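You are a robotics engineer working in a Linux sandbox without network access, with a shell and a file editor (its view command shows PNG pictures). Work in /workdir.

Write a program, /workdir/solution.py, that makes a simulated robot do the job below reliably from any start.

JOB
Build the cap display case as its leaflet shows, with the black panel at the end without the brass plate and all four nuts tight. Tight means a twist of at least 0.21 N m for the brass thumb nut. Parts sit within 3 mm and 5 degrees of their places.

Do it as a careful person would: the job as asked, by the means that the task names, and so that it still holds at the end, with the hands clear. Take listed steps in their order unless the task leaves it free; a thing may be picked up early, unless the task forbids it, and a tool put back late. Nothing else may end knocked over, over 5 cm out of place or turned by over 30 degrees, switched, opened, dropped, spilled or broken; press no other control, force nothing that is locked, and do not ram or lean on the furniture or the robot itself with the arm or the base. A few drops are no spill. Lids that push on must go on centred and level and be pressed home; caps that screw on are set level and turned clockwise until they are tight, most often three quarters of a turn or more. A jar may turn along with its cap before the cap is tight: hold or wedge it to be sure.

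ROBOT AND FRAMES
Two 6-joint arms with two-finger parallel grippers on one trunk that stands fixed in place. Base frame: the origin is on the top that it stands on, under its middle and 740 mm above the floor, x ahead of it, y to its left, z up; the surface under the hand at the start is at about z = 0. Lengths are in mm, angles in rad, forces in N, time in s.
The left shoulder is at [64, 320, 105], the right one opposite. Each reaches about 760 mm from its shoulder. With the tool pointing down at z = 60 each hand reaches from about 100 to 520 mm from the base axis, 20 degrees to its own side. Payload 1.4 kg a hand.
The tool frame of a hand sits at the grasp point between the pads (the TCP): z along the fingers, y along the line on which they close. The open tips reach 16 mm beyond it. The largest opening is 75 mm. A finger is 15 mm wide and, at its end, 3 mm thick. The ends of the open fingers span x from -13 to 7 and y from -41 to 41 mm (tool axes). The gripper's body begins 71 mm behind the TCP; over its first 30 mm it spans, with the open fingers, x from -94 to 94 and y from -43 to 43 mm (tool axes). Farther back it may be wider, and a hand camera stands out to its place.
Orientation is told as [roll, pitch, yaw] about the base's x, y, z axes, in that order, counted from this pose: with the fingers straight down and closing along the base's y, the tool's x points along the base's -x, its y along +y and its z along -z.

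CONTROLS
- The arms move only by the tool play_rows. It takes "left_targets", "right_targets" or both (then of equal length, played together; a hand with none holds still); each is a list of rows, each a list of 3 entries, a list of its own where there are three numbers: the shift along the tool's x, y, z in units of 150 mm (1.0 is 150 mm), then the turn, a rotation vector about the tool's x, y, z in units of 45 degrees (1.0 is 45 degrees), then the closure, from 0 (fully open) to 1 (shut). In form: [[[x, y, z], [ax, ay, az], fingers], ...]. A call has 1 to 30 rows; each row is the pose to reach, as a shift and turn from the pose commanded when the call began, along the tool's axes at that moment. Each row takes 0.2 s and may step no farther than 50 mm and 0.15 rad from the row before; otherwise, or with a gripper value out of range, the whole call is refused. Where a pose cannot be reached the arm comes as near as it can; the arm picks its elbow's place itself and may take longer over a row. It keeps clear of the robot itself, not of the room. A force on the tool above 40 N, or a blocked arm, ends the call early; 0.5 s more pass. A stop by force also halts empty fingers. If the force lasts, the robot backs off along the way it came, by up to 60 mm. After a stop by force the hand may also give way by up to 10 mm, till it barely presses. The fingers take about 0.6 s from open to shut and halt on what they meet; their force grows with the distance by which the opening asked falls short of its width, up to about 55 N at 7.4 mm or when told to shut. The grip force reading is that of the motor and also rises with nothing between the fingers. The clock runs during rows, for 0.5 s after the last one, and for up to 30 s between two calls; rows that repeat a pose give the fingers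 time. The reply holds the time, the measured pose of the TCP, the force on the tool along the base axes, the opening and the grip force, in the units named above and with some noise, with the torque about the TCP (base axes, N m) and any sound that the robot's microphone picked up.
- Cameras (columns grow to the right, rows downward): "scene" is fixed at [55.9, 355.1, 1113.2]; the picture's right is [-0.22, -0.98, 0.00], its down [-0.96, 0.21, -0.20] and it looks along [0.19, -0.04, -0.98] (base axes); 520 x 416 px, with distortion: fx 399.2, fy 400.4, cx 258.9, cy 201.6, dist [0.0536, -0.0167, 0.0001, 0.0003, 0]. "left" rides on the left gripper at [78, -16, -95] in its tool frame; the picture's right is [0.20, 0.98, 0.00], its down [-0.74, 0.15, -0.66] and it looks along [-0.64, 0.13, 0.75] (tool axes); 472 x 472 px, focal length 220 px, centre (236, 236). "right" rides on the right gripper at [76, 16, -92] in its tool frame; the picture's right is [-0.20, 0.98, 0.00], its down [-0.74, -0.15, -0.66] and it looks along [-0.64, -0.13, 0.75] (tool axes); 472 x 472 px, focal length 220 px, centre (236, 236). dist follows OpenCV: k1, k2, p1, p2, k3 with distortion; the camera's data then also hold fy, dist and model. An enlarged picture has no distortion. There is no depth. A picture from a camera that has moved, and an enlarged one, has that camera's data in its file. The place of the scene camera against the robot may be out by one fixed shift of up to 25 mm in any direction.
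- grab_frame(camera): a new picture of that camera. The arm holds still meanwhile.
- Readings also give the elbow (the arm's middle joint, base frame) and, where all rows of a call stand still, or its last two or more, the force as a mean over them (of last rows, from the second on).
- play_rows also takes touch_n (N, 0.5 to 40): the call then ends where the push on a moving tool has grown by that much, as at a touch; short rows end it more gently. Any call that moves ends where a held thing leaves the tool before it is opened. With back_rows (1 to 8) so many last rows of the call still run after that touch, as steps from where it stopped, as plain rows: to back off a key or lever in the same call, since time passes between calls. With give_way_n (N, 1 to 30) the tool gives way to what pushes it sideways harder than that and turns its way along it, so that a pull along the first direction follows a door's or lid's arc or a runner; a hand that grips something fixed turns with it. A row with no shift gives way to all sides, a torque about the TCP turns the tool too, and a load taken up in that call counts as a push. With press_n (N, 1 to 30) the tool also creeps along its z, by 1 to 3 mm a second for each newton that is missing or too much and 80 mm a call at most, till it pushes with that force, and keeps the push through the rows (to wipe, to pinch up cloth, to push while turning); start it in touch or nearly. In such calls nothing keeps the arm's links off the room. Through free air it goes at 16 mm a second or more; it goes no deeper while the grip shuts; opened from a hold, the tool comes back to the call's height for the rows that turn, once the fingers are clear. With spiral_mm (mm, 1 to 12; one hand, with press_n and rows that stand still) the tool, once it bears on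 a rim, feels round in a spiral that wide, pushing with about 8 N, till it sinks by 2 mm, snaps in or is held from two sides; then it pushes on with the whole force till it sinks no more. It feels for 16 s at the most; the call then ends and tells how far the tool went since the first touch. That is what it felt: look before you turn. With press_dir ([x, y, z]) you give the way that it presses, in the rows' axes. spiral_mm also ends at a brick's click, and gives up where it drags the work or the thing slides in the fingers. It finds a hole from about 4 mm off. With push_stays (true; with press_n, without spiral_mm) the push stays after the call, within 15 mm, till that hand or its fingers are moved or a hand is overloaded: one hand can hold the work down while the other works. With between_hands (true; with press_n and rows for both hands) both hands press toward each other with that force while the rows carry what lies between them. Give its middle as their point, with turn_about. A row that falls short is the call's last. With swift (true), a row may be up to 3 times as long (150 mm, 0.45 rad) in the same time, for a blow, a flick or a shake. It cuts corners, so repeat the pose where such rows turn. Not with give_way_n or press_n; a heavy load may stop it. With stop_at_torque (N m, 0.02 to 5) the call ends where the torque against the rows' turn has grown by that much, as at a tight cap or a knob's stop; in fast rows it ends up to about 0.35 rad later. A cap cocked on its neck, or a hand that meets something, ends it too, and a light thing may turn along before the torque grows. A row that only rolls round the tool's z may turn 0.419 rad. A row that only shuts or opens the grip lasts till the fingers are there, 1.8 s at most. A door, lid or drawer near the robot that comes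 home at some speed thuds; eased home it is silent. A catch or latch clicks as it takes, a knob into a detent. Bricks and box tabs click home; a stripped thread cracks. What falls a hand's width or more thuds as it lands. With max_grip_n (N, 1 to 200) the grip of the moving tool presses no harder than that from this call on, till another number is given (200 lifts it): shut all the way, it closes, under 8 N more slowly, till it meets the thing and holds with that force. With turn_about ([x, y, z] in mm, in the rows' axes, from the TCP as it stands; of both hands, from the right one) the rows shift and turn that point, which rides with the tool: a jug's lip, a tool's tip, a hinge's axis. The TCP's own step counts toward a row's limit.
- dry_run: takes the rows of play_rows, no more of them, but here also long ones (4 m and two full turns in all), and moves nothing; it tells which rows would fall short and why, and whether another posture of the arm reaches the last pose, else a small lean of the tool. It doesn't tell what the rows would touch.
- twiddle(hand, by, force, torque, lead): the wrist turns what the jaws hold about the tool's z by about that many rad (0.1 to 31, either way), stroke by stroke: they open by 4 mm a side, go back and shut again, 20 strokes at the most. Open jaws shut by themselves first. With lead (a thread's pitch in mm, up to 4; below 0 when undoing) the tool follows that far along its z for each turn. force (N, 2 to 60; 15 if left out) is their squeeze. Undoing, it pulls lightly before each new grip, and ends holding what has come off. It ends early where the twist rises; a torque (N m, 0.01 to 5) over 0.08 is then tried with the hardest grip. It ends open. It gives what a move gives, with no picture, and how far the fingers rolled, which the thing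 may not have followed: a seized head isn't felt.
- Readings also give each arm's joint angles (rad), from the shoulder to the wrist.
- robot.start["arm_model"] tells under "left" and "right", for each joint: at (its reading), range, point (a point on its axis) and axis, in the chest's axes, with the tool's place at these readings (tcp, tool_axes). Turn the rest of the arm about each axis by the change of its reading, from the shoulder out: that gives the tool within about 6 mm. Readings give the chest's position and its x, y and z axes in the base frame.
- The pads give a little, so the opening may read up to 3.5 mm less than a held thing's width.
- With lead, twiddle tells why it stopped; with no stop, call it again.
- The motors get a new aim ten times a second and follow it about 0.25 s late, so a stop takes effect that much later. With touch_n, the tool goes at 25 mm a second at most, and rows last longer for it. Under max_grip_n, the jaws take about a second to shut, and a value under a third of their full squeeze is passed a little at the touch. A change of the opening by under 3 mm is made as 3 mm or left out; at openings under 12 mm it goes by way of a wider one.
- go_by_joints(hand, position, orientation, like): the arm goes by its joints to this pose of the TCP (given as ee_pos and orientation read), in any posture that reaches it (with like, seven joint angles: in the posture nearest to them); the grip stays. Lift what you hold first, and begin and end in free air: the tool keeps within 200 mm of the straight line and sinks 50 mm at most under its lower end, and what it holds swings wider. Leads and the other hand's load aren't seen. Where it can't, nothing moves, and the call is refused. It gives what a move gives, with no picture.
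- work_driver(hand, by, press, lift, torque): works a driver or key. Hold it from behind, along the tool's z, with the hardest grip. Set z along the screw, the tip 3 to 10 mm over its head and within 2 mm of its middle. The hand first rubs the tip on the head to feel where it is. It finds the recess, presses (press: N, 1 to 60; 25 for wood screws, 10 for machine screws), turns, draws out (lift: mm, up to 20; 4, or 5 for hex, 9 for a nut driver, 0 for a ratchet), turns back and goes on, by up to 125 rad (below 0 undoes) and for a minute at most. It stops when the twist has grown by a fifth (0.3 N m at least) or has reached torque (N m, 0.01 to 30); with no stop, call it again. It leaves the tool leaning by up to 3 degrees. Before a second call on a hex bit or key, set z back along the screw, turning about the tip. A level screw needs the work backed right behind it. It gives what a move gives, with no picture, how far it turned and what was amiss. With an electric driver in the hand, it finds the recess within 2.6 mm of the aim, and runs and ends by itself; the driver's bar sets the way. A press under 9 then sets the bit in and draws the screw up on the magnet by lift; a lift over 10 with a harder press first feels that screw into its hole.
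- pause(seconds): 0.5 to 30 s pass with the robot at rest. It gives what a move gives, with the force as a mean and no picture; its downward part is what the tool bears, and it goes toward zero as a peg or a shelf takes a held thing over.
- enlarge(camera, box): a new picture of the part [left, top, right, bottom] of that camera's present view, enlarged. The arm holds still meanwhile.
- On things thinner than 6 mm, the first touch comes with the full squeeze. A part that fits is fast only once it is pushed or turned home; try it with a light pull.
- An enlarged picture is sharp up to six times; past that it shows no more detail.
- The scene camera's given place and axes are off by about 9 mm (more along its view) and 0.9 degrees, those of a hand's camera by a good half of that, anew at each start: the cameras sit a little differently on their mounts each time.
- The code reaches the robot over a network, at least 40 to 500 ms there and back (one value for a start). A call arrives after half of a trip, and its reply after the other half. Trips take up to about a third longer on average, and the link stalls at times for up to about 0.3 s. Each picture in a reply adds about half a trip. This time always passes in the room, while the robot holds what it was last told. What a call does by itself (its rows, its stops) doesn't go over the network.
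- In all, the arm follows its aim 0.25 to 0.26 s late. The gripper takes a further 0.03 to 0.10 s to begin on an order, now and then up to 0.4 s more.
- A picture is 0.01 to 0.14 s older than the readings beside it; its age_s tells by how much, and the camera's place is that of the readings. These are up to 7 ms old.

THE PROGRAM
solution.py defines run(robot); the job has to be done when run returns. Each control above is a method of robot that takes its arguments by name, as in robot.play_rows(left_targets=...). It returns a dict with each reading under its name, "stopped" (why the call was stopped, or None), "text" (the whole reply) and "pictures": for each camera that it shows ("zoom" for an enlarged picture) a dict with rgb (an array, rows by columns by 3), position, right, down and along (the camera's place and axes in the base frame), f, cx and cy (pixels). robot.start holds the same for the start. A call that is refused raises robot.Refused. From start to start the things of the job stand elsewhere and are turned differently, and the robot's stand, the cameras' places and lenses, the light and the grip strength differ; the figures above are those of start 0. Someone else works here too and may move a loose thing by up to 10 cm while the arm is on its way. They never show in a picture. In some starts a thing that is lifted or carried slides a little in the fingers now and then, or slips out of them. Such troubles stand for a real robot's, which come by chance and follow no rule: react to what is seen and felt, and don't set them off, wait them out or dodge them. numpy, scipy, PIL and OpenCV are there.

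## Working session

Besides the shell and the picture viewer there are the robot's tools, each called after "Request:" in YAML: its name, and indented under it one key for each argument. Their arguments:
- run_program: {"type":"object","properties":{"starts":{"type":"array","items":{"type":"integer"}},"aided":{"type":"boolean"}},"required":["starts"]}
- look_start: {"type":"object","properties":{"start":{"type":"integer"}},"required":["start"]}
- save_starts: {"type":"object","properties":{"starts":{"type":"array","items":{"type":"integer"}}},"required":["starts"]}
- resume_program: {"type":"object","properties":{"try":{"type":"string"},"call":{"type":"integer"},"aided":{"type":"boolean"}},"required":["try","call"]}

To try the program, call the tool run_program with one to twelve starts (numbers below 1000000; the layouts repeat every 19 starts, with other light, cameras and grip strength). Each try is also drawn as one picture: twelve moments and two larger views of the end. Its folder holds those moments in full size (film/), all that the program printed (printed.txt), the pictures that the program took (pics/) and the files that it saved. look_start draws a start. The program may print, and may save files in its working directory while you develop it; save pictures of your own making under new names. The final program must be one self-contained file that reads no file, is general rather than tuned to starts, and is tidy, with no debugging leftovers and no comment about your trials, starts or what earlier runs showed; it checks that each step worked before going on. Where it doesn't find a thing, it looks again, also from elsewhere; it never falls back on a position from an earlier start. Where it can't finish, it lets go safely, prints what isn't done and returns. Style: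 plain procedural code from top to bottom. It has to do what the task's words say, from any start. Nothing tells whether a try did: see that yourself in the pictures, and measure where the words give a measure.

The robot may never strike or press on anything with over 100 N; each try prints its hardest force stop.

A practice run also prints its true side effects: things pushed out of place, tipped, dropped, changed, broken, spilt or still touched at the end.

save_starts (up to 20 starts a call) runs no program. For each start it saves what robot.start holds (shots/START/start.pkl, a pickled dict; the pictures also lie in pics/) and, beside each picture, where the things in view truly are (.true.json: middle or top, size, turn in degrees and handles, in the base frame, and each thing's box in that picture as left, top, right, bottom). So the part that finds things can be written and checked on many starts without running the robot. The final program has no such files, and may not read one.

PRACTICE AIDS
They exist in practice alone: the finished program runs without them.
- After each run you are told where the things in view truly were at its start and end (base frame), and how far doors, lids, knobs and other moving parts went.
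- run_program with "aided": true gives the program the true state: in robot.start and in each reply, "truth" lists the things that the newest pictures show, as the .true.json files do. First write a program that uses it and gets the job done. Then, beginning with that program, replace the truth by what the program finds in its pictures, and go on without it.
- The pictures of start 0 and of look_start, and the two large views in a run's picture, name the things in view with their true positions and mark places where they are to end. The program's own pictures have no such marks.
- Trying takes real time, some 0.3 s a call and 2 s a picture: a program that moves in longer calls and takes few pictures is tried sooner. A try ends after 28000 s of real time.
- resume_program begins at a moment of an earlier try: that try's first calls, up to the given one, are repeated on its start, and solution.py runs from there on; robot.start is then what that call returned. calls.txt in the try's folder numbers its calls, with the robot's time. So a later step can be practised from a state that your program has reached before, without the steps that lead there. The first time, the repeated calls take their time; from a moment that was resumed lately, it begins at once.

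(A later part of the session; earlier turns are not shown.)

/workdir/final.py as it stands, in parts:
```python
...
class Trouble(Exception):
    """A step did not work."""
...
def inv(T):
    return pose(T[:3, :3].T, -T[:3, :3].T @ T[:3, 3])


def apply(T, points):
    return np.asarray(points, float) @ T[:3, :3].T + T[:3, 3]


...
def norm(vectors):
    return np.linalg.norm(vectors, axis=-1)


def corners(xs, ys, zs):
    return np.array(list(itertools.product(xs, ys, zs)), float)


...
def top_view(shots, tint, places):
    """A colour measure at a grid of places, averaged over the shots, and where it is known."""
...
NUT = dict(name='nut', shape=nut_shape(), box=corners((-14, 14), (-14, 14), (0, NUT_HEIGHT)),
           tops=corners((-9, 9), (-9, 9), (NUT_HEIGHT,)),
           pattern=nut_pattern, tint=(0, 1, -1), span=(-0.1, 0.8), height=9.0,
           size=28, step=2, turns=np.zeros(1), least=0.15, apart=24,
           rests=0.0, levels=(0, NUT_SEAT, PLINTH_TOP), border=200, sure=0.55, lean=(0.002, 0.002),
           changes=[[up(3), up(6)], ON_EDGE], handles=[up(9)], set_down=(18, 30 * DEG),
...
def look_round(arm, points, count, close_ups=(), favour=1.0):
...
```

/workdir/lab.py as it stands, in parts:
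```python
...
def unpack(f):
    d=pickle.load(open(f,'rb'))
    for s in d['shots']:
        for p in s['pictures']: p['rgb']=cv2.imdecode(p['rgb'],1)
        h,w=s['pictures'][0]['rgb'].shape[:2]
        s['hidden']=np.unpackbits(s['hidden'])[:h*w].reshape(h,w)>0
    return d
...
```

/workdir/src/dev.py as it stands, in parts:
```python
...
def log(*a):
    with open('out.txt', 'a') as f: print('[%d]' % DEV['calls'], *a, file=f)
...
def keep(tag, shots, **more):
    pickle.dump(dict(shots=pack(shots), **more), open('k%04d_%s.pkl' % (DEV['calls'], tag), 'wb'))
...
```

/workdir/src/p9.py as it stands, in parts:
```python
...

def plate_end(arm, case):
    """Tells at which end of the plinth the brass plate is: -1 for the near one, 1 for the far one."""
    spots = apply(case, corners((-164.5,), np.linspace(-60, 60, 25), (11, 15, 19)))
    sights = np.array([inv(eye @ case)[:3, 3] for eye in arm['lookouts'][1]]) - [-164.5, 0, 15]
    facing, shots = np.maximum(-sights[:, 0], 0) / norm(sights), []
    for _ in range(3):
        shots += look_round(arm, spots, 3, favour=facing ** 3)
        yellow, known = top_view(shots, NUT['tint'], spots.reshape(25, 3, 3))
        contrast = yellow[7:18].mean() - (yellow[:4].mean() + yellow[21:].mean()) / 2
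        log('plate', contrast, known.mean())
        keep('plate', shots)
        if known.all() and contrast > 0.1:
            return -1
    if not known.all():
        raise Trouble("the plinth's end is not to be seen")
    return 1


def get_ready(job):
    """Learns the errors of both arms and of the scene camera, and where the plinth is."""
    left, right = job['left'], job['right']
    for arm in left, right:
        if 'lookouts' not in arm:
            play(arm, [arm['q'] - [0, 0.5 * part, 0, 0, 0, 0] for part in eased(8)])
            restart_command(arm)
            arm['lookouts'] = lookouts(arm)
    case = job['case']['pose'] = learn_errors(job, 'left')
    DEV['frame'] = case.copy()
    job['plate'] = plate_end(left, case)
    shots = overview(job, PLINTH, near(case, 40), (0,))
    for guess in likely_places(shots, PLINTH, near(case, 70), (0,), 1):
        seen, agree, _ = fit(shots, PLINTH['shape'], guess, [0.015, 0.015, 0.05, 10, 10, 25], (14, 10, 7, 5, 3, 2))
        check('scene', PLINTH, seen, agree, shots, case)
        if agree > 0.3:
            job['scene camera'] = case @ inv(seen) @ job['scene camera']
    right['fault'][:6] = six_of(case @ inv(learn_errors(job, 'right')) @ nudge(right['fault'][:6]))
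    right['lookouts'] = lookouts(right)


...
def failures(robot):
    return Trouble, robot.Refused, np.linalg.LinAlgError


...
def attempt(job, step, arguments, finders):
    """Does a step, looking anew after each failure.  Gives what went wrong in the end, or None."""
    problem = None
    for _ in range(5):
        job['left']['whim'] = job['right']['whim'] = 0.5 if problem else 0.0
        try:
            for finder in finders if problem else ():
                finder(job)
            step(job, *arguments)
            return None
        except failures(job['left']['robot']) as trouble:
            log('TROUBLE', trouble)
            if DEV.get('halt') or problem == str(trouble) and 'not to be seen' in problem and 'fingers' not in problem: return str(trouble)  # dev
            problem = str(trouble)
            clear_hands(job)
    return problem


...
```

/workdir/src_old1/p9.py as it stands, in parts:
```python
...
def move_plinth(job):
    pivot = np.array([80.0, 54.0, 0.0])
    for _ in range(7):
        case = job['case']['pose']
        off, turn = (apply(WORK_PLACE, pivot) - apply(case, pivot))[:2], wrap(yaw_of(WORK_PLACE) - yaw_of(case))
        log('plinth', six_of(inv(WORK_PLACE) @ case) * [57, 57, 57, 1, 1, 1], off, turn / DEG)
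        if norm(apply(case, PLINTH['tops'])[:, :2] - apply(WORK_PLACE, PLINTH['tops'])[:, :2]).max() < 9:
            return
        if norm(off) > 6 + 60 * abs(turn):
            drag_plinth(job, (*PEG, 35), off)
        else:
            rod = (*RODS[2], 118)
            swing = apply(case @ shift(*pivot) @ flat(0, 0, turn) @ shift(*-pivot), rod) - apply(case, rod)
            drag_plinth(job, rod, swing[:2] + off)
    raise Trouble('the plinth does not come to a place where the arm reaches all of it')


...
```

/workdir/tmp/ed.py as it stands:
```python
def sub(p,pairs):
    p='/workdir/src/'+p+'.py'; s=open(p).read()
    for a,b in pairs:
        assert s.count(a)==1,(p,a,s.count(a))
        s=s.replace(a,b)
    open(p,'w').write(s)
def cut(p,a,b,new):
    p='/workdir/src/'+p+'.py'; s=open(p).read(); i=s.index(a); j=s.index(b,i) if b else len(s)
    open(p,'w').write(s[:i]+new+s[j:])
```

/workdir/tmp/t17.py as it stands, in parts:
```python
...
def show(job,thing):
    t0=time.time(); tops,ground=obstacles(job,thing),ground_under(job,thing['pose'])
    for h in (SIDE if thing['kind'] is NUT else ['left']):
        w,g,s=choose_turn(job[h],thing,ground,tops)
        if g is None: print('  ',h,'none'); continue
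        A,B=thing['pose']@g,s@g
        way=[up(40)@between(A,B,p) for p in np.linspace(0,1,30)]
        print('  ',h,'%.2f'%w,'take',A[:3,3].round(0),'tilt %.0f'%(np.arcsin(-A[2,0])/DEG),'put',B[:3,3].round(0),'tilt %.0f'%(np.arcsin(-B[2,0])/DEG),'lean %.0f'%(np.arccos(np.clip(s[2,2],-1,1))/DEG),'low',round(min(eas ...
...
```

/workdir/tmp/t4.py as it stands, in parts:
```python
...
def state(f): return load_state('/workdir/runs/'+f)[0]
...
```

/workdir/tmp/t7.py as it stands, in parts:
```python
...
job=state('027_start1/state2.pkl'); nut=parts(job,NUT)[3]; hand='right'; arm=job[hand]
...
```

```bash
cd /workdir/tmp; python3 - <<'E'
from ed import *
cut('p9','def plate_end','def get_ready','''def plate_contrast(shots, spots):
    """How much yellower the middle of a row of spots is than its ends; None where not all of them show."""
    yellow, known = top_view(shots, NUT['tint'], spots.reshape(25, -1, 3))
    return yellow[7:18].mean() - (yellow[:4].mean() + yellow[21:].mean()) / 2 if known.all() else None


def plate_end(arm, case):
    """Tells at which end of the plinth the brass plate is: -1 for the near one, 1 for the far one."""
    spots = apply(case, corners((-164.5,), np.linspace(-60, 60, 25), (11, 15, 19)))
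    sights = np.array([inv(eye @ case)[:3, 3] for eye in arm['lookouts'][1]]) - [-164.5, 0, 15]
    facing, shots = np.maximum(-sights[:, 0], 0) / norm(sights), []
    for _ in range(4):
        shots += look_round(arm, spots, 3, favour=facing ** 3)
        contrasts = [plate_contrast(views, spots) for views in [shots] + [[shot] for shot in shots]]
        log('plate', contrasts)
        keep('plate', shots)
        if any(contrast is not None and contrast > 0.12 for contrast in contrasts):
            return -1
    if plate_contrast(shots, spots) is None:
        raise Trouble("the plinth's end is not to be seen")
    return 1


''')
sub('p9',[("    return Trouble, robot.Refused, np.linalg.LinAlgError",'''    """The ways in which a step may fail; a fit to pictures that show nothing of use ends in a ValueError."""
    return Trouble, robot.Refused, ValueError'''),
("    for _ in range(5):\n        job['left']['whim']","    for _ in range(7):\n        job['left']['whim']")])
E
cat > t20.py <<'E'
from t4 import *
import glob,os
pos=[];nul=[]
for f in sorted(glob.glob('/workdir/runs/0[34]*/k*_plate.pkl')):
    r=f.split('/')[3]
    if not os.path.exists(f'/workdir/runs/{r}/state1.pkl'): continue
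    d=unpack(f); case=state(f'{r}/state1.pkl')['case']['pose']; S=d['shots']
    spots = apply(case, corners((-164.5,), np.linspace(-60, 60, 25), (11, 15, 19)))
    c=[plate_contrast(v,spots) for v in [S]+[[s] for s in S]]
    pos.append(max([x for x in c if x is not None],default=np.nan))
    for y0 in (-76,76):
        spots = apply(case, corners((-164.5,), np.linspace(-34, 34, 25)+y0, (11, 15, 19)))
        c=[plate_contrast(v,spots) for v in [S]+[[s] for s in S]]
        nul.append(max([x for x in c if x is not None],default=np.nan))
print(np.sort(pos).round(2)); print(np.sort(nul).round(2))
E
python3 t20.py; cd ..; python3 mkfinal.py
```

```text
[0.08 0.25 0.25 0.25 0.26 0.26 0.27 0.27 0.28 0.28 0.28 0.28 0.29 0.3  0.3  0.31 0.31 0.31 0.31 0.31 0.31 0.32 0.32 0.32 0.32 0.33 0.35 0.36 0.36 0.37 0.37 0.37 0.38 0.39 0.39 0.4  0.4  0.4  0.41
 0.41 0.41 0.44 0.47  nan  nan]
[-0.06 -0.04 -0.04 -0.03 -0.03 -0.02 -0.02 -0.01 -0.01 -0.01 -0.01 -0.01 -0.01 -0.01 -0.   -0.   -0.   -0.   -0.   -0.   -0.    0.    0.    0.    0.    0.    0.    0.01  0.01  0.01  0.01  0.01  0.01
  0.01  0.01  0.01  0.01  0.01  0.01  0.01  0.01  0.01  0.01  0.01  0.01  0.01  0.01  0.01  0.01  0.01  0.01  0.01  0.02  0.02  0.02  0.02  0.02  0.02  0.02  0.02  0.02  0.02  0.02  0.02  0.02  0.02
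  0.02  0.02  0.03  0.03  0.03  0.03  0.03  0.03  0.03  0.03  0.03  0.03  0.03  0.03  0.04  0.04  0.04  0.04  0.04  0.04  0.05  0.05   nan   nan]
unused top: []
2059 lines
```

```bash
cd /workdir; ls; ls src; grep -n "contrast" src/p9*.py | head -30; cat mkfinal.py
```

```text
__pycache__
an0.py
an1.py
an2.py
an3.py
final.py
kin0.py
lab.py
mk.sh
mkfinal.py
mont.py
old
pics
runs
shots
solution.py
src
src_old1
src_old2
src_old3
src_old4
src_old5
src_old6
start0
tmp
dev.py
e1.py
e2.py
e3.py
e4.py
kin.py
p1.py
p2.py
p3.py
p4.py
p5.py
p6.py
p7.py
p8.py
p9.py
s1.py
27:def plate_contrast(shots, spots):
40:        contrasts = [plate_contrast(views, spots) for views in [shots] + [[shot] for shot in shots]]
41:        log('plate', contrasts)
43:        if any(contrast is not None and contrast > 0.12 for contrast in contrasts):
45:    if plate_contrast(shots, spots) is None:
import re,ast,sys
out=[]
for n in range(1,10):
    for line in open(f'/workdir/src/p{n}.py'):
        if re.match(r'\s*((log|check|keep|checkpoint|finish)\(|DEV\[)',line) or line.rstrip().endswith('# dev'): continue
        out.append(line.replace('#final ',''))
s=re.sub(r'\n{4,}','\n\n\n',''.join(out)).rstrip()+'\n'
s=re.sub(r'([^\n])\n(\n?)(def |# -----)',lambda m:m[0] if m[1]=='-' else m[1]+'\n\n\n'+m[3],s)
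tree=ast.parse(s)
open(sys.argv[1] if len(sys.argv)>1 else '/workdir/final.py','w').write(s)
for k,l in enumerate(s.split('\n'),1):
    if len(l)>120: print('LONG',k,len(l),l[:60])
import builtins
top={t.id for n in tree.body if isinstance(n,ast.Assign) for x in n.targets for t in ast.walk(x) if isinstance(t,ast.Name)}|{n.name for n in tree.body if isinstance(n,(ast.FunctionDef,ast.ClassDef))}|{a.asname or a.name for n in tree.body if isinstance(n,(ast.Import,ast.ImportFrom)) for a in n.names}
used={n.id for n in ast.walk(tree) if isinstance(n,ast.Name) and isinstance(n.ctx,ast.Load)}
print('unused top:',sorted(top-used-{'run'}))
for f in tree.body:
    if isinstance(f,ast.FunctionDef):
        st={n.id for n in ast.walk(f) if isinstance(n,ast.Name) and isinstance(n.ctx,ast.Store)}|{a.arg for n in ast.walk(f) if isinstance(n,ast.arguments) for a in n.args+[x for x in (n.vararg,n.kwarg) if x]}|{n.name for n in ast.walk(f) if isinstance(n,(ast.ExceptHandler,ast.FunctionDef)) and n.name and n is not f}
        ld={n.id for n in ast.walk(f) if isinstance(n,ast.Name) and isinstance(n.ctx,ast.Load)}
        if st-ld-{'_'}: print('unused in',f.name,st-ld-{'_'})
        und=ld-st-top-set(dir(builtins))
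        if und: print('UNDEFINED in',f.name,und)
print(len(s.split('\n')),'lines')
```

```bash
cd /workdir; sed -n 1,70p src/p9.py; diff src/p9.py src_old6/p9.py
```

```text
# ---------------------------------------------------------------- finding the parts

PLINTH_AREA, LID_AREA = (220, 430, 60, 400, 0), (200, 460, -260, 160, 0)
POST_AREA, BLOCK_AREA = (20, 450, 400, 780, 0), (280, 680, 420, 800, 0)
PANEL_AREA, NUT_AREA = (180, 500, 300, 680, 0), (60, 660, -440, 140, 0)


def parts(job, kind, built=False):
    return [thing for thing in job['things'] if thing['kind'] is kind and thing['built'] == built]


def learn_errors(job, hand):
    """Finds the plinth and learns an arm's errors from pictures of it."""
    surveys = (survey(job, PLINTH, PLINTH_AREA, (0,), views) for views in (0, 8, 14))
    for guess in (T for shots in surveys if shots for T in likely_places(shots, PLINTH, PLINTH_AREA, (0,), 1)):
        arm, points = alone(job, hand), apply(guess, corners((-150, 0, 150), (-100, 0, 100), (PLINTH_TOP,)))
        shots = look_round(arm, points, 20, portions(PLINTH, guess))
        case = calibrate(arm, shots, guess)
        log('cal', hand, np.array(DEV['cal']), guess[:2, 3], yaw_of(guess) / DEG, None if case is None else np.r_[case[:2, 3], yaw_of(case) / DEG], arm['fault'][:6])
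        if case is None: keep('cal_' + hand, shots)  # dev
        if case is not None:
            arm['lookouts'] = lookouts(arm)
            return case
    raise Trouble('the plinth is not to be seen clearly')


def plate_contrast(shots, spots):
    """How much yellower the middle of a row of spots is than its ends; None where not all of them show."""
    yellow, known = top_view(shots, NUT['tint'], spots.reshape(25, -1, 3))
    return yellow[7:18].mean() - (yellow[:4].mean() + yellow[21:].mean()) / 2 if known.all() else None


def plate_end(arm, case):
    """Tells at which end of the plinth the brass plate is: -1 for the near one, 1 for the far one."""
    spots = apply(case, corners((-164.5,), np.linspace(-60, 60, 25), (11, 15, 19)))
    sights = np.array([inv(eye @ case)[:3, 3] for eye in arm['lookouts'][1]]) - [-164.5, 0, 15]
    facing, shots = np.maximum(-sights[:, 0], 0) / norm(sights), []
    for _ in range(4):
        shots += look_round(arm, spots, 3, favour=facing ** 3)
        contrasts = [plate_contrast(views, spots) for views in [shots] + [[shot] for shot in shots]]
        log('plate', contrasts)
        keep('plate', shots)
        if any(contrast is not None and contrast > 0.12 for contrast in contrasts):
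            return -1
    if plate_contrast(shots, spots) is None:
        raise Trouble("the plinth's end is not to be seen")
    return 1


def get_ready(job):
    """Learns the errors of both arms and of the scene camera, and where the plinth is."""
    left, right = job['left'], job['right']
    for arm in left, right:
        if 'lookouts' not in arm:
            play(arm, [arm['q'] - [0, 0.5 * part, 0, 0, 0, 0] for part in eased(8)])
            restart_command(arm)
            arm['lookouts'] = lookouts(arm)
    case = job['case']['pose'] = learn_errors(job, 'left')
    DEV['frame'] = case.copy()
    job['plate'] = plate_end(left, case)
    shots = overview(job, PLINTH, near(case, 40), (0,))
    for guess in likely_places(shots, PLINTH, near(case, 70), (0,), 1):
        seen, agree, _ = fit(shots, PLINTH['shape'], guess, [0.015, 0.015, 0.05, 10, 10, 25], (14, 10, 7, 5, 3, 2))
        check('scene', PLINTH, seen, agree, shots, case)
        if agree > 0.3:
            job['scene camera'] = case @ inv(seen) @ job['scene camera']
    right['fault'][:6] = six_of(case @ inv(learn_errors(job, 'right')) @ nudge(right['fault'][:6]))
    right['lookouts'] = lookouts(right)


27,32d26
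< def plate_contrast(shots, spots):
<     """How much yellower the middle of a row of spots is than its ends; None where not all of them show."""
<     yellow, known = top_view(shots, NUT['tint'], spots.reshape(25, -1, 3))
<     return yellow[7:18].mean() - (yellow[:4].mean() + yellow[21:].mean()) / 2 if known.all() else None
< 
< 
38c32
<     for _ in range(4):
---
>     for _ in range(3):
40,41c34,36
<         contrasts = [plate_contrast(views, spots) for views in [shots] + [[shot] for shot in shots]]
<         log('plate', contrasts)
---
>         yellow, known = top_view(shots, NUT['tint'], spots.reshape(25, 3, 3))
>         contrast = yellow[7:18].mean() - (yellow[:4].mean() + yellow[21:].mean()) / 2
>         log('plate', contrast, known.mean())
43c38
<         if any(contrast is not None and contrast > 0.12 for contrast in contrasts):
---
>         if known.all() and contrast > 0.1:
45c40
<     if plate_contrast(shots, spots) is None:
---
>     if not known.all():
382,383c377
<     """The ways in which a step may fail; a fit to pictures that show nothing of use ends in a ValueError."""
<     return Trouble, robot.Refused, ValueError
---
>     return Trouble, robot.Refused, np.linalg.LinAlgError
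403c397
<     for _ in range(7):
---
>     for _ in range(5):
```

```bash
cd /workdir; sed -i 's/contrast > 0.12 for contrast/contrast > 0.08 for contrast/' src/p9.py; python3 mkfinal.py solution.py; sed -n 1,520p solution.py
```

```text
unused top: []
2059 lines
"""Builds the cap display case.  Lengths are in mm, angles in rad, poses are 4 x 4 matrices."""
import itertools

import cv2
import numpy as np
from scipy import ndimage
from scipy.spatial.transform import Rotation


class Trouble(Exception):
    """A step did not work."""


# ---------------------------------------------------------------- poses

DEG = np.pi / 180


def rot(vector):
    return cv2.Rodrigues(np.array(vector, float))[0]


def rotvec(R):
    return Rotation.from_matrix(R).as_rotvec()


def rx(angle):
    return rot([angle, 0, 0])


def ry(angle):
    return rot([0, angle, 0])


def rz(angle):
    return rot([0, 0, angle])


def pose(R=np.eye(3), place=(0, 0, 0)):
    T = np.eye(4)
    T[:3, :3], T[:3, 3] = R, place
    return T


def shift(x, y, z):
    return pose(place=(x, y, z))


def up(height):
    return shift(0, 0, height)


def flat(x, y, yaw=0.0, z=0.0):
    return pose(rz(yaw), (x, y, z))


def nudge(six):
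    return pose(rot(six[:3]), six[3:6])


def six_of(T):
    return np.r_[rotvec(T[:3, :3]), T[:3, 3]]


def inv(T):
    return pose(T[:3, :3].T, -T[:3, :3].T @ T[:3, 3])


def apply(T, points):
    return np.asarray(points, float) @ T[:3, :3].T + T[:3, 3]


def between(A, B, part):
    turn = rot(part * rotvec(A[:3, :3].T @ B[:3, :3]))
    return pose(A[:3, :3] @ turn, A[:3, 3] + part * (B[:3, 3] - A[:3, 3]))


def yaw_of(T):
    return np.arctan2(T[1, 0] - T[0, 1], T[0, 0] + T[1, 1])


def wrap(angle, period=2 * np.pi):
    return (angle + period / 2) % period - period / 2


def norm(vectors):
    return np.linalg.norm(vectors, axis=-1)


def corners(xs, ys, zs):
    return np.array(list(itertools.product(xs, ys, zs)), float)


# ---------------------------------------------------------------- the arms' geometry

DOWN = np.diag([-1.0, 1.0, -1.0])
SIDE = {'left': 1.0, 'right': -1.0}
LOW = np.array([-2.58, -1.535, 0.55, -1.535, -1.535, -2.059])
HIGH = np.array([2.58, 2.059, 3.054, 1.535, 1.535, 2.059])
UPPER, FORE, FORE_BEND = 264.0, np.hypot(245.0, 60.0), np.arctan2(60.0, 245.0)
WRIST_TO_TCP = pose(DOWN, (-44, 0, -166.3))
PADS = np.array([-3.0, 0.0, 8.0])


def shoulder(hand):
    return np.array([60.0, 300.0 * SIDE[hand], 105.0])


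def forward(hand, q):
    """The tool's pose at the joint angles: base yaw, shoulder, elbow, wrist pitch, wrist yaw, roll."""
    T = pose(rz(q[0]), shoulder(hand)) @ pose(ry(q[1]), (20, 0, 0))
    T = T @ pose(ry(q[2] - np.pi / 2), (0, 0, UPPER)) @ pose(ry(q[3] - np.pi / 2), (245, 0, 60))
    return T @ pose(rx(q[4]) @ rz(q[5]), (0, 0, -74)) @ WRIST_TO_TCP


def inverse(hand, T):
    """The joint angles for a pose of the tool; not numbers where the arm is too short."""
    wrist = apply(T, WRIST_TO_TCP[:3, 3]) - shoulder(hand)
    yaw = np.arctan2(wrist[1], wrist[0])
    R = rz(-yaw) @ T[:3, :3] @ DOWN
    pitch, swing, roll = np.arctan2(R[0, 2], R[2, 2]), -np.arcsin(R[1, 2]), np.arctan2(R[1, 0], R[1, 1])
    out, up = np.hypot(*wrist[:2]) - 20 + 74 * np.sin(pitch), wrist[2] + 74 * np.cos(pitch)
    span = np.hypot(out, up)
    if not UPPER - FORE < span < UPPER + FORE:
        return np.full(6, np.nan)
    lean = np.arctan2(out, up) - np.arccos((UPPER ** 2 + span ** 2 - FORE ** 2) / (2 * UPPER * span))
    elbow = np.pi - np.arccos((UPPER ** 2 + FORE ** 2 - span ** 2) / (2 * UPPER * FORE)) + FORE_BEND
    return np.array([yaw, lean, elbow, pitch - lean - elbow + np.pi, swing, roll])


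def pointing(place, tilt, heading, roll=0.0):
    """A pose of the tool whose fingers lean from straight down by tilt toward heading."""
    return pose(rz(heading) @ ry(-tilt) @ rz(roll) @ DOWN, place)


def hand_parts(width):
    """Two fingers and their carriage as corner points in the tool's frame."""
    parts = []
    for side in (-1, 1):
        inner = side * width / 2
        parts.append(np.vstack([corners((-13, 7), (inner, inner + side * 3.5), (16,)),
                                corners((-90, 8), (inner, inner + side * 12), (-55,)),
                                corners((-62, 6), (inner + side * 23,), (-44, -55))]))
    return parts + [corners((-95, 8), (-50, 50), (-55, -110))]


def camera_box(hand):
    return corners((72, 98), (-6 * SIDE[hand], -29 * SIDE[hand]), (-89, -116))


def self_clearance(hand, q):
    """How far the hand stays from its own upper arm, the other arm's column, the mast and the stand's foot."""
    outline = np.vstack([[(88, -17 * SIDE[hand], -112), (45, -10 * SIDE[hand], -118)],
                         corners((-85, 0), (-56, 0, 56), (-60,)), corners((-3,), (-37, 37), (10, -25))])
    points = apply(forward(hand, q), outline)
    root, way = shoulder(hand) + rz(q[0]) @ [20, 0, 0], rz(q[0]) @ ry(q[1]) @ [0, 0, 1]
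    upper_arm = norm(points - root - np.clip((points - root) @ way, 0, UPPER)[:, None] * way) - 61
    column, mast = norm(points[:, :2] - shoulder(hand)[:2] * [1, -1]) - 76, norm(points[:, :2] - [25, 0]) - 42
    beyond = abs(points) - [110, 416, 70]
    foot = norm(np.maximum(beyond, 0)) + np.minimum(beyond.max(1), 0) - 2
    return np.min([upper_arm, column, mast, foot])


# ---------------------------------------------------------------- moving

FRICTION = np.array([6.0, 8.0, 7.5, 6.0, 5.5, 5.5]) / 1000
STIFFNESS = np.array([80.0, 80.0, 80.0, 10.0, 10.0, 10.0]) * 1000
BACKLASH = 0.0023
ABOVE_ALL = 178.0


def read_pose(reply, hand):
    R = Rotation.from_euler('xyz', reply[hand + '_orientation']).as_matrix() @ DOWN
    return pose(R, reply[hand + '_ee_pos'])


def camera_pose(picture):
    axes = np.array([picture['right'], picture['down'], picture['along']]).T
    return pose(Rotation.from_matrix(axes).as_matrix(), picture['position'])


def new_arm(robot, hand):
    """An arm's state.  'fault' holds the errors of its stand (6), joints (6) and camera mount (6)."""
    tool = read_pose(robot.start, hand)
    q = inverse(hand, tool)
    return dict(robot=robot, hand=hand, lens=inv(tool) @ camera_pose(robot.start['pictures'][hand]),
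                fault=np.zeros(18), sent=tool, q=q, aim=q, way=np.zeros(6), bias=np.zeros(6),
                grip=0.0, width=robot.start[hand + '_gripper_width'], thing=None, whim=0.0,
                dice=np.random.default_rng(1))


def sag(q):
    """How far the gears yield to the arm's weight, by their spring and their backlash."""
    fore, pitch = q[1] + q[2] - np.pi / 2, q[1] + q[2] + q[3] - np.pi
    wrist, swing = -1.8 * np.sin(pitch), -0.66 * np.sin(q[4]) * np.cos(pitch)
    elbow = wrist + 5.4 * np.cos(fore) + 1.5 * np.sin(fore)
    lean = elbow + 8.9 * np.sin(q[1])
    return np.array([0, 0.62 * lean + 4.6 * (np.tanh((lean + 0.5) / 0.4) - 1), 1.1 * elbow, 3.6 * wrist,
                     8.4 * swing + 1.55 * np.tanh(swing / 0.03), 0]) / 1000


def tool_at(arm, q, fault=None):
    """Where the tool truly is at these joint readings."""
    fault = arm['fault'] if fault is None else fault
    return nudge(fault[:6]) @ forward(arm['hand'], q + fault[6:12] + sag(q))


def lens_at(arm, q, fault=None):
    fault = arm['fault'] if fault is None else fault
    return tool_at(arm, q, fault) @ arm['lens'] @ nudge(fault[12:])


def joints_for(arm, T):
    q = inverse(arm['hand'], inv(nudge(arm['fault'][:6])) @ T) - arm['fault'][6:12]
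    return q - sag(q - sag(q - sag(q)))


def tool_now(arm):
    return tool_at(arm, arm['q'])


def tool_aim(arm):
    return tool_at(arm, arm['aim'])


def joint_ends(arm):
    """The lowest and highest readings of the joints: an end is met by the reading or by the true angle."""
    errors = arm['fault'][6:12]
    return LOW + np.maximum(0.02 - errors, 0), HIGH - np.maximum(0.02 + errors, 0)


def leeway(arm, T):
    """The least angle left to any joint's end at this pose; negative where it can't be taken."""
    q = joints_for(arm, T)
    if np.isnan(q[0]):
        return -1.0
    low, high = joint_ends(arm)
    return min((q - low).min(), (high - q).min(), self_clearance(arm['hand'], q) / 150)


def hand_points(arm):
    """The corners of the hand and of what it holds, which may hang a little low, in the tool's frame."""
    load = [apply(arm['held'] @ up(z), arm['thing']['kind']['box']) for z in (0, -12) if arm['thing']]
    return np.vstack(hand_parts(arm['width']) + [camera_box(arm['hand'])] + load)


def take_reading(arm, tool):
    """Keeps the joint angles; the base joint's link follows its motor with backlash."""
    q = inverse(arm['hand'], tool)
    q[0] = np.clip(arm['q'][0], q[0] - BACKLASH, q[0] + BACKLASH)
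    arm['q'] = q


def take_reply(arm, reply):
    hand = arm['hand']
    take_reading(arm, read_pose(reply, hand))
    arm['width'] = reply[hand + '_gripper_width']
    arm['force'], arm['torque'] = np.array(reply[hand + '_ft_force']), np.array(reply[hand + '_wrist_torque'])


def restart_command(arm):
    """Sets the commanded pose anew to where the arm is, so that later rows count from a known pose."""
    hand = arm['hand']
    T = forward(hand, np.clip(arm['q'], LOW, HIGH))
    angles = Rotation.from_matrix(T[:3, :3] @ DOWN).as_euler('xyz')
    try:
        take_reply(arm, arm['robot'].go_by_joints(hand=hand, position=T[:3, 3].tolist(), orientation=angles.tolist()))
    except arm['robot'].Refused:
        pass
    arm['sent'], arm['aim'], arm['way'], arm['bias'] = T, arm['q'], np.zeros(6), np.zeros(6)


def give(arm, q, point, force):
    """How far the soft joints have to be led for this point of the tool to push with force."""
    here = apply(forward(arm['hand'], q), point)
    slopes = [(apply(forward(arm['hand'], q + 1e-4 * change), point) - here) / 1e-4 for change in np.eye(6)]
    return np.array(slopes) @ force / STIFFNESS


def play(arm, path, push=0.0, **options):
    """Plays joint angles, a row each, leading every joint by its friction and by push."""
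    hand, poses, sent, (low, high) = arm['hand'], [], arm['sent'], joint_ends(arm)
    for q in path:
        if np.isnan(q[0]):
            raise Trouble('a pose is out of reach')
        arm['way'] = np.clip(arm['way'] + (q - arm['aim']) / 0.003, -1, 1)
        arm['aim'] = q
        lead = arm['bias'] + arm['way'] * FRICTION + push
        goal = forward(hand, np.clip(q + lead, low - 0.025, high + 0.025))
        step = six_of(inv(sent) @ goal)
        count = int(max(norm(step[:3]) / 0.145, norm(step[3:]) / 48)) + 1
        poses += [between(sent, goal, (k + 1) / count) for k in range(count)]
        sent = goal
    for first in range(0, len(poses), 30):
        steps = [six_of(inv(arm['sent']) @ T) for T in poses[first:first + 30]]
        rows = [[(s[3:] / 150).tolist(), (s[:3] / (np.pi / 4)).tolist(), arm['grip']] for s in steps]
        reply = arm['robot'].play_rows(**{hand + '_targets': rows}, **options)
        arm['sent'] = poses[first + len(rows) - 1]
        take_reply(arm, reply)
        if reply['stopped'] or any('out of reach' in key for key in reply):
            restart_command(arm)
            if reply['stopped']:
                raise Trouble(f"the arm was {reply['stopped']}")
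            if norm((tool_now(arm) - tool_at(arm, path[-1]))[:3, 3]) > 25:
                raise Trouble('a pose is out of reach')
            return


def eased(count):
    return (1 - np.cos(np.pi * np.arange(1, count + 1) / count)) / 2


def glide(arm, goal, step=15.0, rest=0):
    """Moves the tool along a straight line."""
    start = tool_aim(arm)
    change = six_of(inv(start) @ goal)
    count = int(1.5 * max(norm(change[3:]), 300 * norm(change[:3])) / step) + 1
    path = [joints_for(arm, between(start, goal, part)) for part in eased(count)]
    play(arm, path + path[-1:] * rest)


def raised(arm, q, floor):
    """The joint angles with the shoulder leant back, then the elbow opened, till hand and load are above floor."""
    q, points = q.copy(), hand_points(arm)
    while apply(tool_at(arm, q), points)[:, 2].min() < floor and q[2] > LOW[2]:
        q[1 if q[1] > -0.8 else 2] -= 0.01
    return q


def drawn_in(arm, q, reach=290.0):
    """Joint angles that hold the tool as q does, but no farther out than reach."""
    T = tool_at(arm, q)
    out = T[:2, 3] - shoulder(arm['hand'])[:2]
    for radius in np.arange(reach, norm(out), 20.0):
        nearer = shift(*(out * (radius / norm(out) - 1)), 0) @ T
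        if leeway(arm, nearer) > 0.02:
            return joints_for(arm, nearer)
    return q


def travel(arm, goal, step=40.0, rest=0, floor=ABOVE_ALL):
    """Goes by the joints to the joint angles goal, over everything on the table and drawn in while it swings."""
    stops = [arm['aim'], raised(arm, arm['aim'], floor), raised(arm, goal, floor), goal]
    if abs(goal[0] - arm['aim'][0]) > 0.3:
        stops[2:2] = [drawn_in(arm, stops[1]), drawn_in(arm, stops[2])]
    path = []
    for k, (start, end) in enumerate(zip(stops, stops[1:])):
        if abs(end - start).max() > 1e-6:
            count = int(1.3 * norm((end - start) * [400, 400, 350, 300, 250, 250]) / step) + 1
            leg = [start + part * (end - start) for part in eased(count)]
            path += [raised(arm, q, floor) for q in leg] if 0 < k < len(stops) - 2 else leg
    play(arm, path + [goal] * rest)


def straight_above(arm, T):
    """The pose over T at which the hand and its load clear everything, or as near to that as the arm gets."""
    points = hand_points(arm)
    while apply(T, points)[:, 2].min() < ABOVE_ALL and leeway(arm, up(4) @ T) > 0.01:
        T = up(4) @ T
    return T


def rise(arm):
    here = tool_aim(arm)
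    above = straight_above(arm, here)
    if above is not here:
        glide(arm, above)


def go_to(arm, goal):
    """Rises, crosses over everything on the table and comes straight down to goal."""
    points = hand_points(arm)
    if norm((apply(tool_aim(arm), points) - apply(goal, points))[:, :2]).max() > 8:
        rise(arm)
        start, end = tool_aim(arm), straight_above(arm, goal)
        line = [between(start, end, part) for part in np.linspace(0, 1, 20)]
        if all(leeway(arm, T) > 0 and apply(T, points)[:, 2].min() > ABOVE_ALL - 2 for T in line):
            glide(arm, end, 25)
        else:
            travel(arm, joints_for(arm, end), 25 if arm['thing'] else 40)
    glide(arm, goal, 12, rest=1)


def trim(arm, gain=0.7):
    """After a move: leads each joint from now on by what it has fallen short of its aim."""
    arm['bias'] = arm['bias'] + gain * (arm['aim'] - arm['q'])


def settle(arm, goal, near=1.0, points=PADS[None]):
    """Brings the tool to goal in free air, till these points of it are that near to their places sideways."""
    if abs(joints_for(arm, goal) - arm['aim']).max() > 1e-6:
        glide(arm, goal, 5, rest=1)
    bias = arm['bias']
    for k in range(14):
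        miss = apply(tool_now(arm), points) - apply(goal, points)
        if norm(miss * [1, 1, 0.35]).max() < near * (1 + k / 20):
            break
        if norm(miss).max() > (8 if k > 3 else 30):
            arm['bias'] = bias
            raise Trouble('something is in the way')
        lead = 0.8 * (arm['aim'] - arm['q'])
        way = np.clip(arm['way'] + lead / FRICTION, -1, 1) if k else arm['way']
        arm['bias'], arm['way'] = arm['bias'] + lead - (way - arm['way']) * FRICTION, way
        play(arm, [arm['aim']] * 2)


def relax(arm):
    """Takes the lead off the joints, so that the hand neither pushes nor pulls."""
    bias = arm['bias']
    for part in (0.6, 0.3, 0) if abs(bias).max() > 0.04 else (0,):
        arm['aim'], arm['bias'], arm['way'] = arm['q'], part * bias, np.zeros(6)
        play(arm, [arm['aim']] * 2)


def set_grip(arm, width, force=200):
    """Opens the fingers to width, or shuts them with force for a width of 0."""
    arm['grip'] = 1.0 if width == 0 else float(np.clip(1 - width / 75.5, 0, 1))
    play(arm, [arm['aim']] * 2, max_grip_n=force)


# ---------------------------------------------------------------- pictures and edges


def project(picture, points):
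    """Array coordinates of points that are given in the camera's frame."""
    depth = np.maximum(points[..., 2:], 1.0)
    return picture['f'] * points[..., :2] / depth + [picture['cx'] - 0.5, picture['cy'] - 0.5]


def hand_shadow(arm, picture):
    """Marks the pixels of the whole picture that the hand itself covers."""
    mask = np.zeros(picture['rgb'].shape[:2], np.uint8)
    for part in hand_parts(arm['width'])[:2]:
        spots = project(picture, apply(inv(arm['lens'] @ nudge(arm['fault'][12:])), part))
        cv2.fillConvexPoly(mask, cv2.convexHull(spots.astype(np.int32)), 1)
    mask[340:, 40:-40] = 1
    return cv2.dilate(mask, np.ones((9, 9) if arm['fault'].any() else (27, 27))) > 0


def new_shot(arm, pictures):
    take_reading(arm, camera_pose(pictures[0]) @ inv(arm['lens']))
    return dict(pictures=pictures, q=arm['q'], eye=lens_at(arm, arm['q']), hidden=hand_shadow(arm, pictures[0]))


def shoot(arm, close_ups=()):
    """Takes a picture, and an enlarged one round each set of points in close_ups."""
    robot, hand = arm['robot'], arm['hand']
    whole = robot.grab_frame(camera=hand)['pictures'][hand]
    shot = new_shot(arm, [whole])
    size = whole['rgb'].shape[0]
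    for points in close_ups:
        seen = apply(inv(shot['eye']), points)
        spots = np.clip(project(whole, seen), 0, size)
        half = int(np.clip(np.ptp(spots, axis=0).max() / 2 + 12, size / 10, size / 3))
        u, v = np.clip((spots.min(0) + spots.max(0)) / 2, half, size - half).astype(int).tolist()
        if in_sight(shot, seen).any():
            box = [u - half, v - half, u + half, v + half]
            shot['pictures'].append(robot.enlarge(camera=hand, box=box)['pictures']['zoom'])
    return shot


def in_sight(shot, seen, picture=None):
    """Which points, given in the camera's frame, lie in the picture and are not behind the hand."""
    picture, last = picture or shot['pictures'][0], np.array(shot['hidden'].shape[::-1]) - 1
    spots = project(picture, seen)
    u, v = np.moveaxis(np.clip(project(shot['pictures'][0], seen), 0, last).astype(int), -1, 0)
    return (seen[..., 2] > 20) & ((spots > 3) & (spots < last - 3)).all(-1) & ~shot['hidden'][v, u]


def chain(points, closed=True):
    points = np.array(points, float)
    return list(zip(points, np.roll(points, -1, 0)))[:None if closed else -1]


def rectangle(half_x, half_y, z, middle=(0, 0)):
    return chain([(middle[0] + x * half_x, middle[1] + y * half_y, z) for x, y in ((1, 1), (-1, 1), (-1, -1), (1, -1))])


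def dots(lines, gap):
    """Points along the lines, with the lines' directions."""
    points, ways = [np.zeros((0, 3))], [np.zeros((0, 3))]
    for start, end in lines:
        count = int(np.clip(norm(end - start) / gap, 2, 40))
        points.append(start + np.linspace(0.5, count - 0.5, count)[:, None] / count * (end - start))
        ways.append(np.tile(end - start, (count, 1)))
    return np.vstack(points), np.vstack(ways)


def shape(lines=(), gap=3.0, turned=(), solids=()):
    """A thing's edges: straight lines; bodies turned about z, as (x, y, outline of radius and height,
    whether its creases show); and boxes (lowest and highest corner) that hide what is behind them."""
    return dict(straight=dots(lines, gap), turned=list(turned), solids=np.array(solids, float).reshape(-1, 2, 3))


def turned_edges(x, y, outline, creases, eye):
    """The rims and the silhouette of a turned body, seen from eye."""
    outline, eye = np.array(outline, float), eye - [x, y, 0]
    far, bearing = norm(eye[:2]), np.arctan2(eye[1], eye[0])
    radius, z = outline[:-1].T
    rise, spread = np.diff(outline[:, 1]), np.diff(outline[:, 0])
    limit = np.clip((radius + spread * (eye[2] - z) / np.maximum(rise, 1e-6)) / far, -1, 1)
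    facing = np.arccos(limit)
    lines, points, ways = [], [], []
    for k in np.flatnonzero((abs(limit) < 1) & (rise > 2)):
        for angle in (bearing - facing[k], bearing + facing[k]):
            lines.append([np.array([x + r * np.cos(angle), y + r * np.sin(angle), h]) for r, h in outline[k:k + 2]])
    for k in range(1, len(facing)):
        r, h = outline[k]
        angles = np.linspace(-np.pi, np.pi, int(np.clip(4 * r, 16, 120)), endpoint=False) + 0.01
        below, above = abs(angles) < facing[k - 1], abs(angles) < facing[k]
        angles = bearing + angles[(below | above) if creases else (below ^ above)]
        points.append(np.c_[x + r * np.cos(angles), y + r * np.sin(angles), np.full(len(angles), h)])
        ways.append(np.c_[-np.sin(angles), np.cos(angles), 0 * angles])
    sides = dots(lines, min(radius.max() / 3, 3.0))
    return np.vstack(points + [sides[0]]), np.vstack(ways + [sides[1]])


def visible_edges(model, eye):
    parts = [model['straight']] + [turned_edges(*body, eye) for body in model['turned']]
    points, ways = (np.vstack(part) for part in zip(*parts))
```

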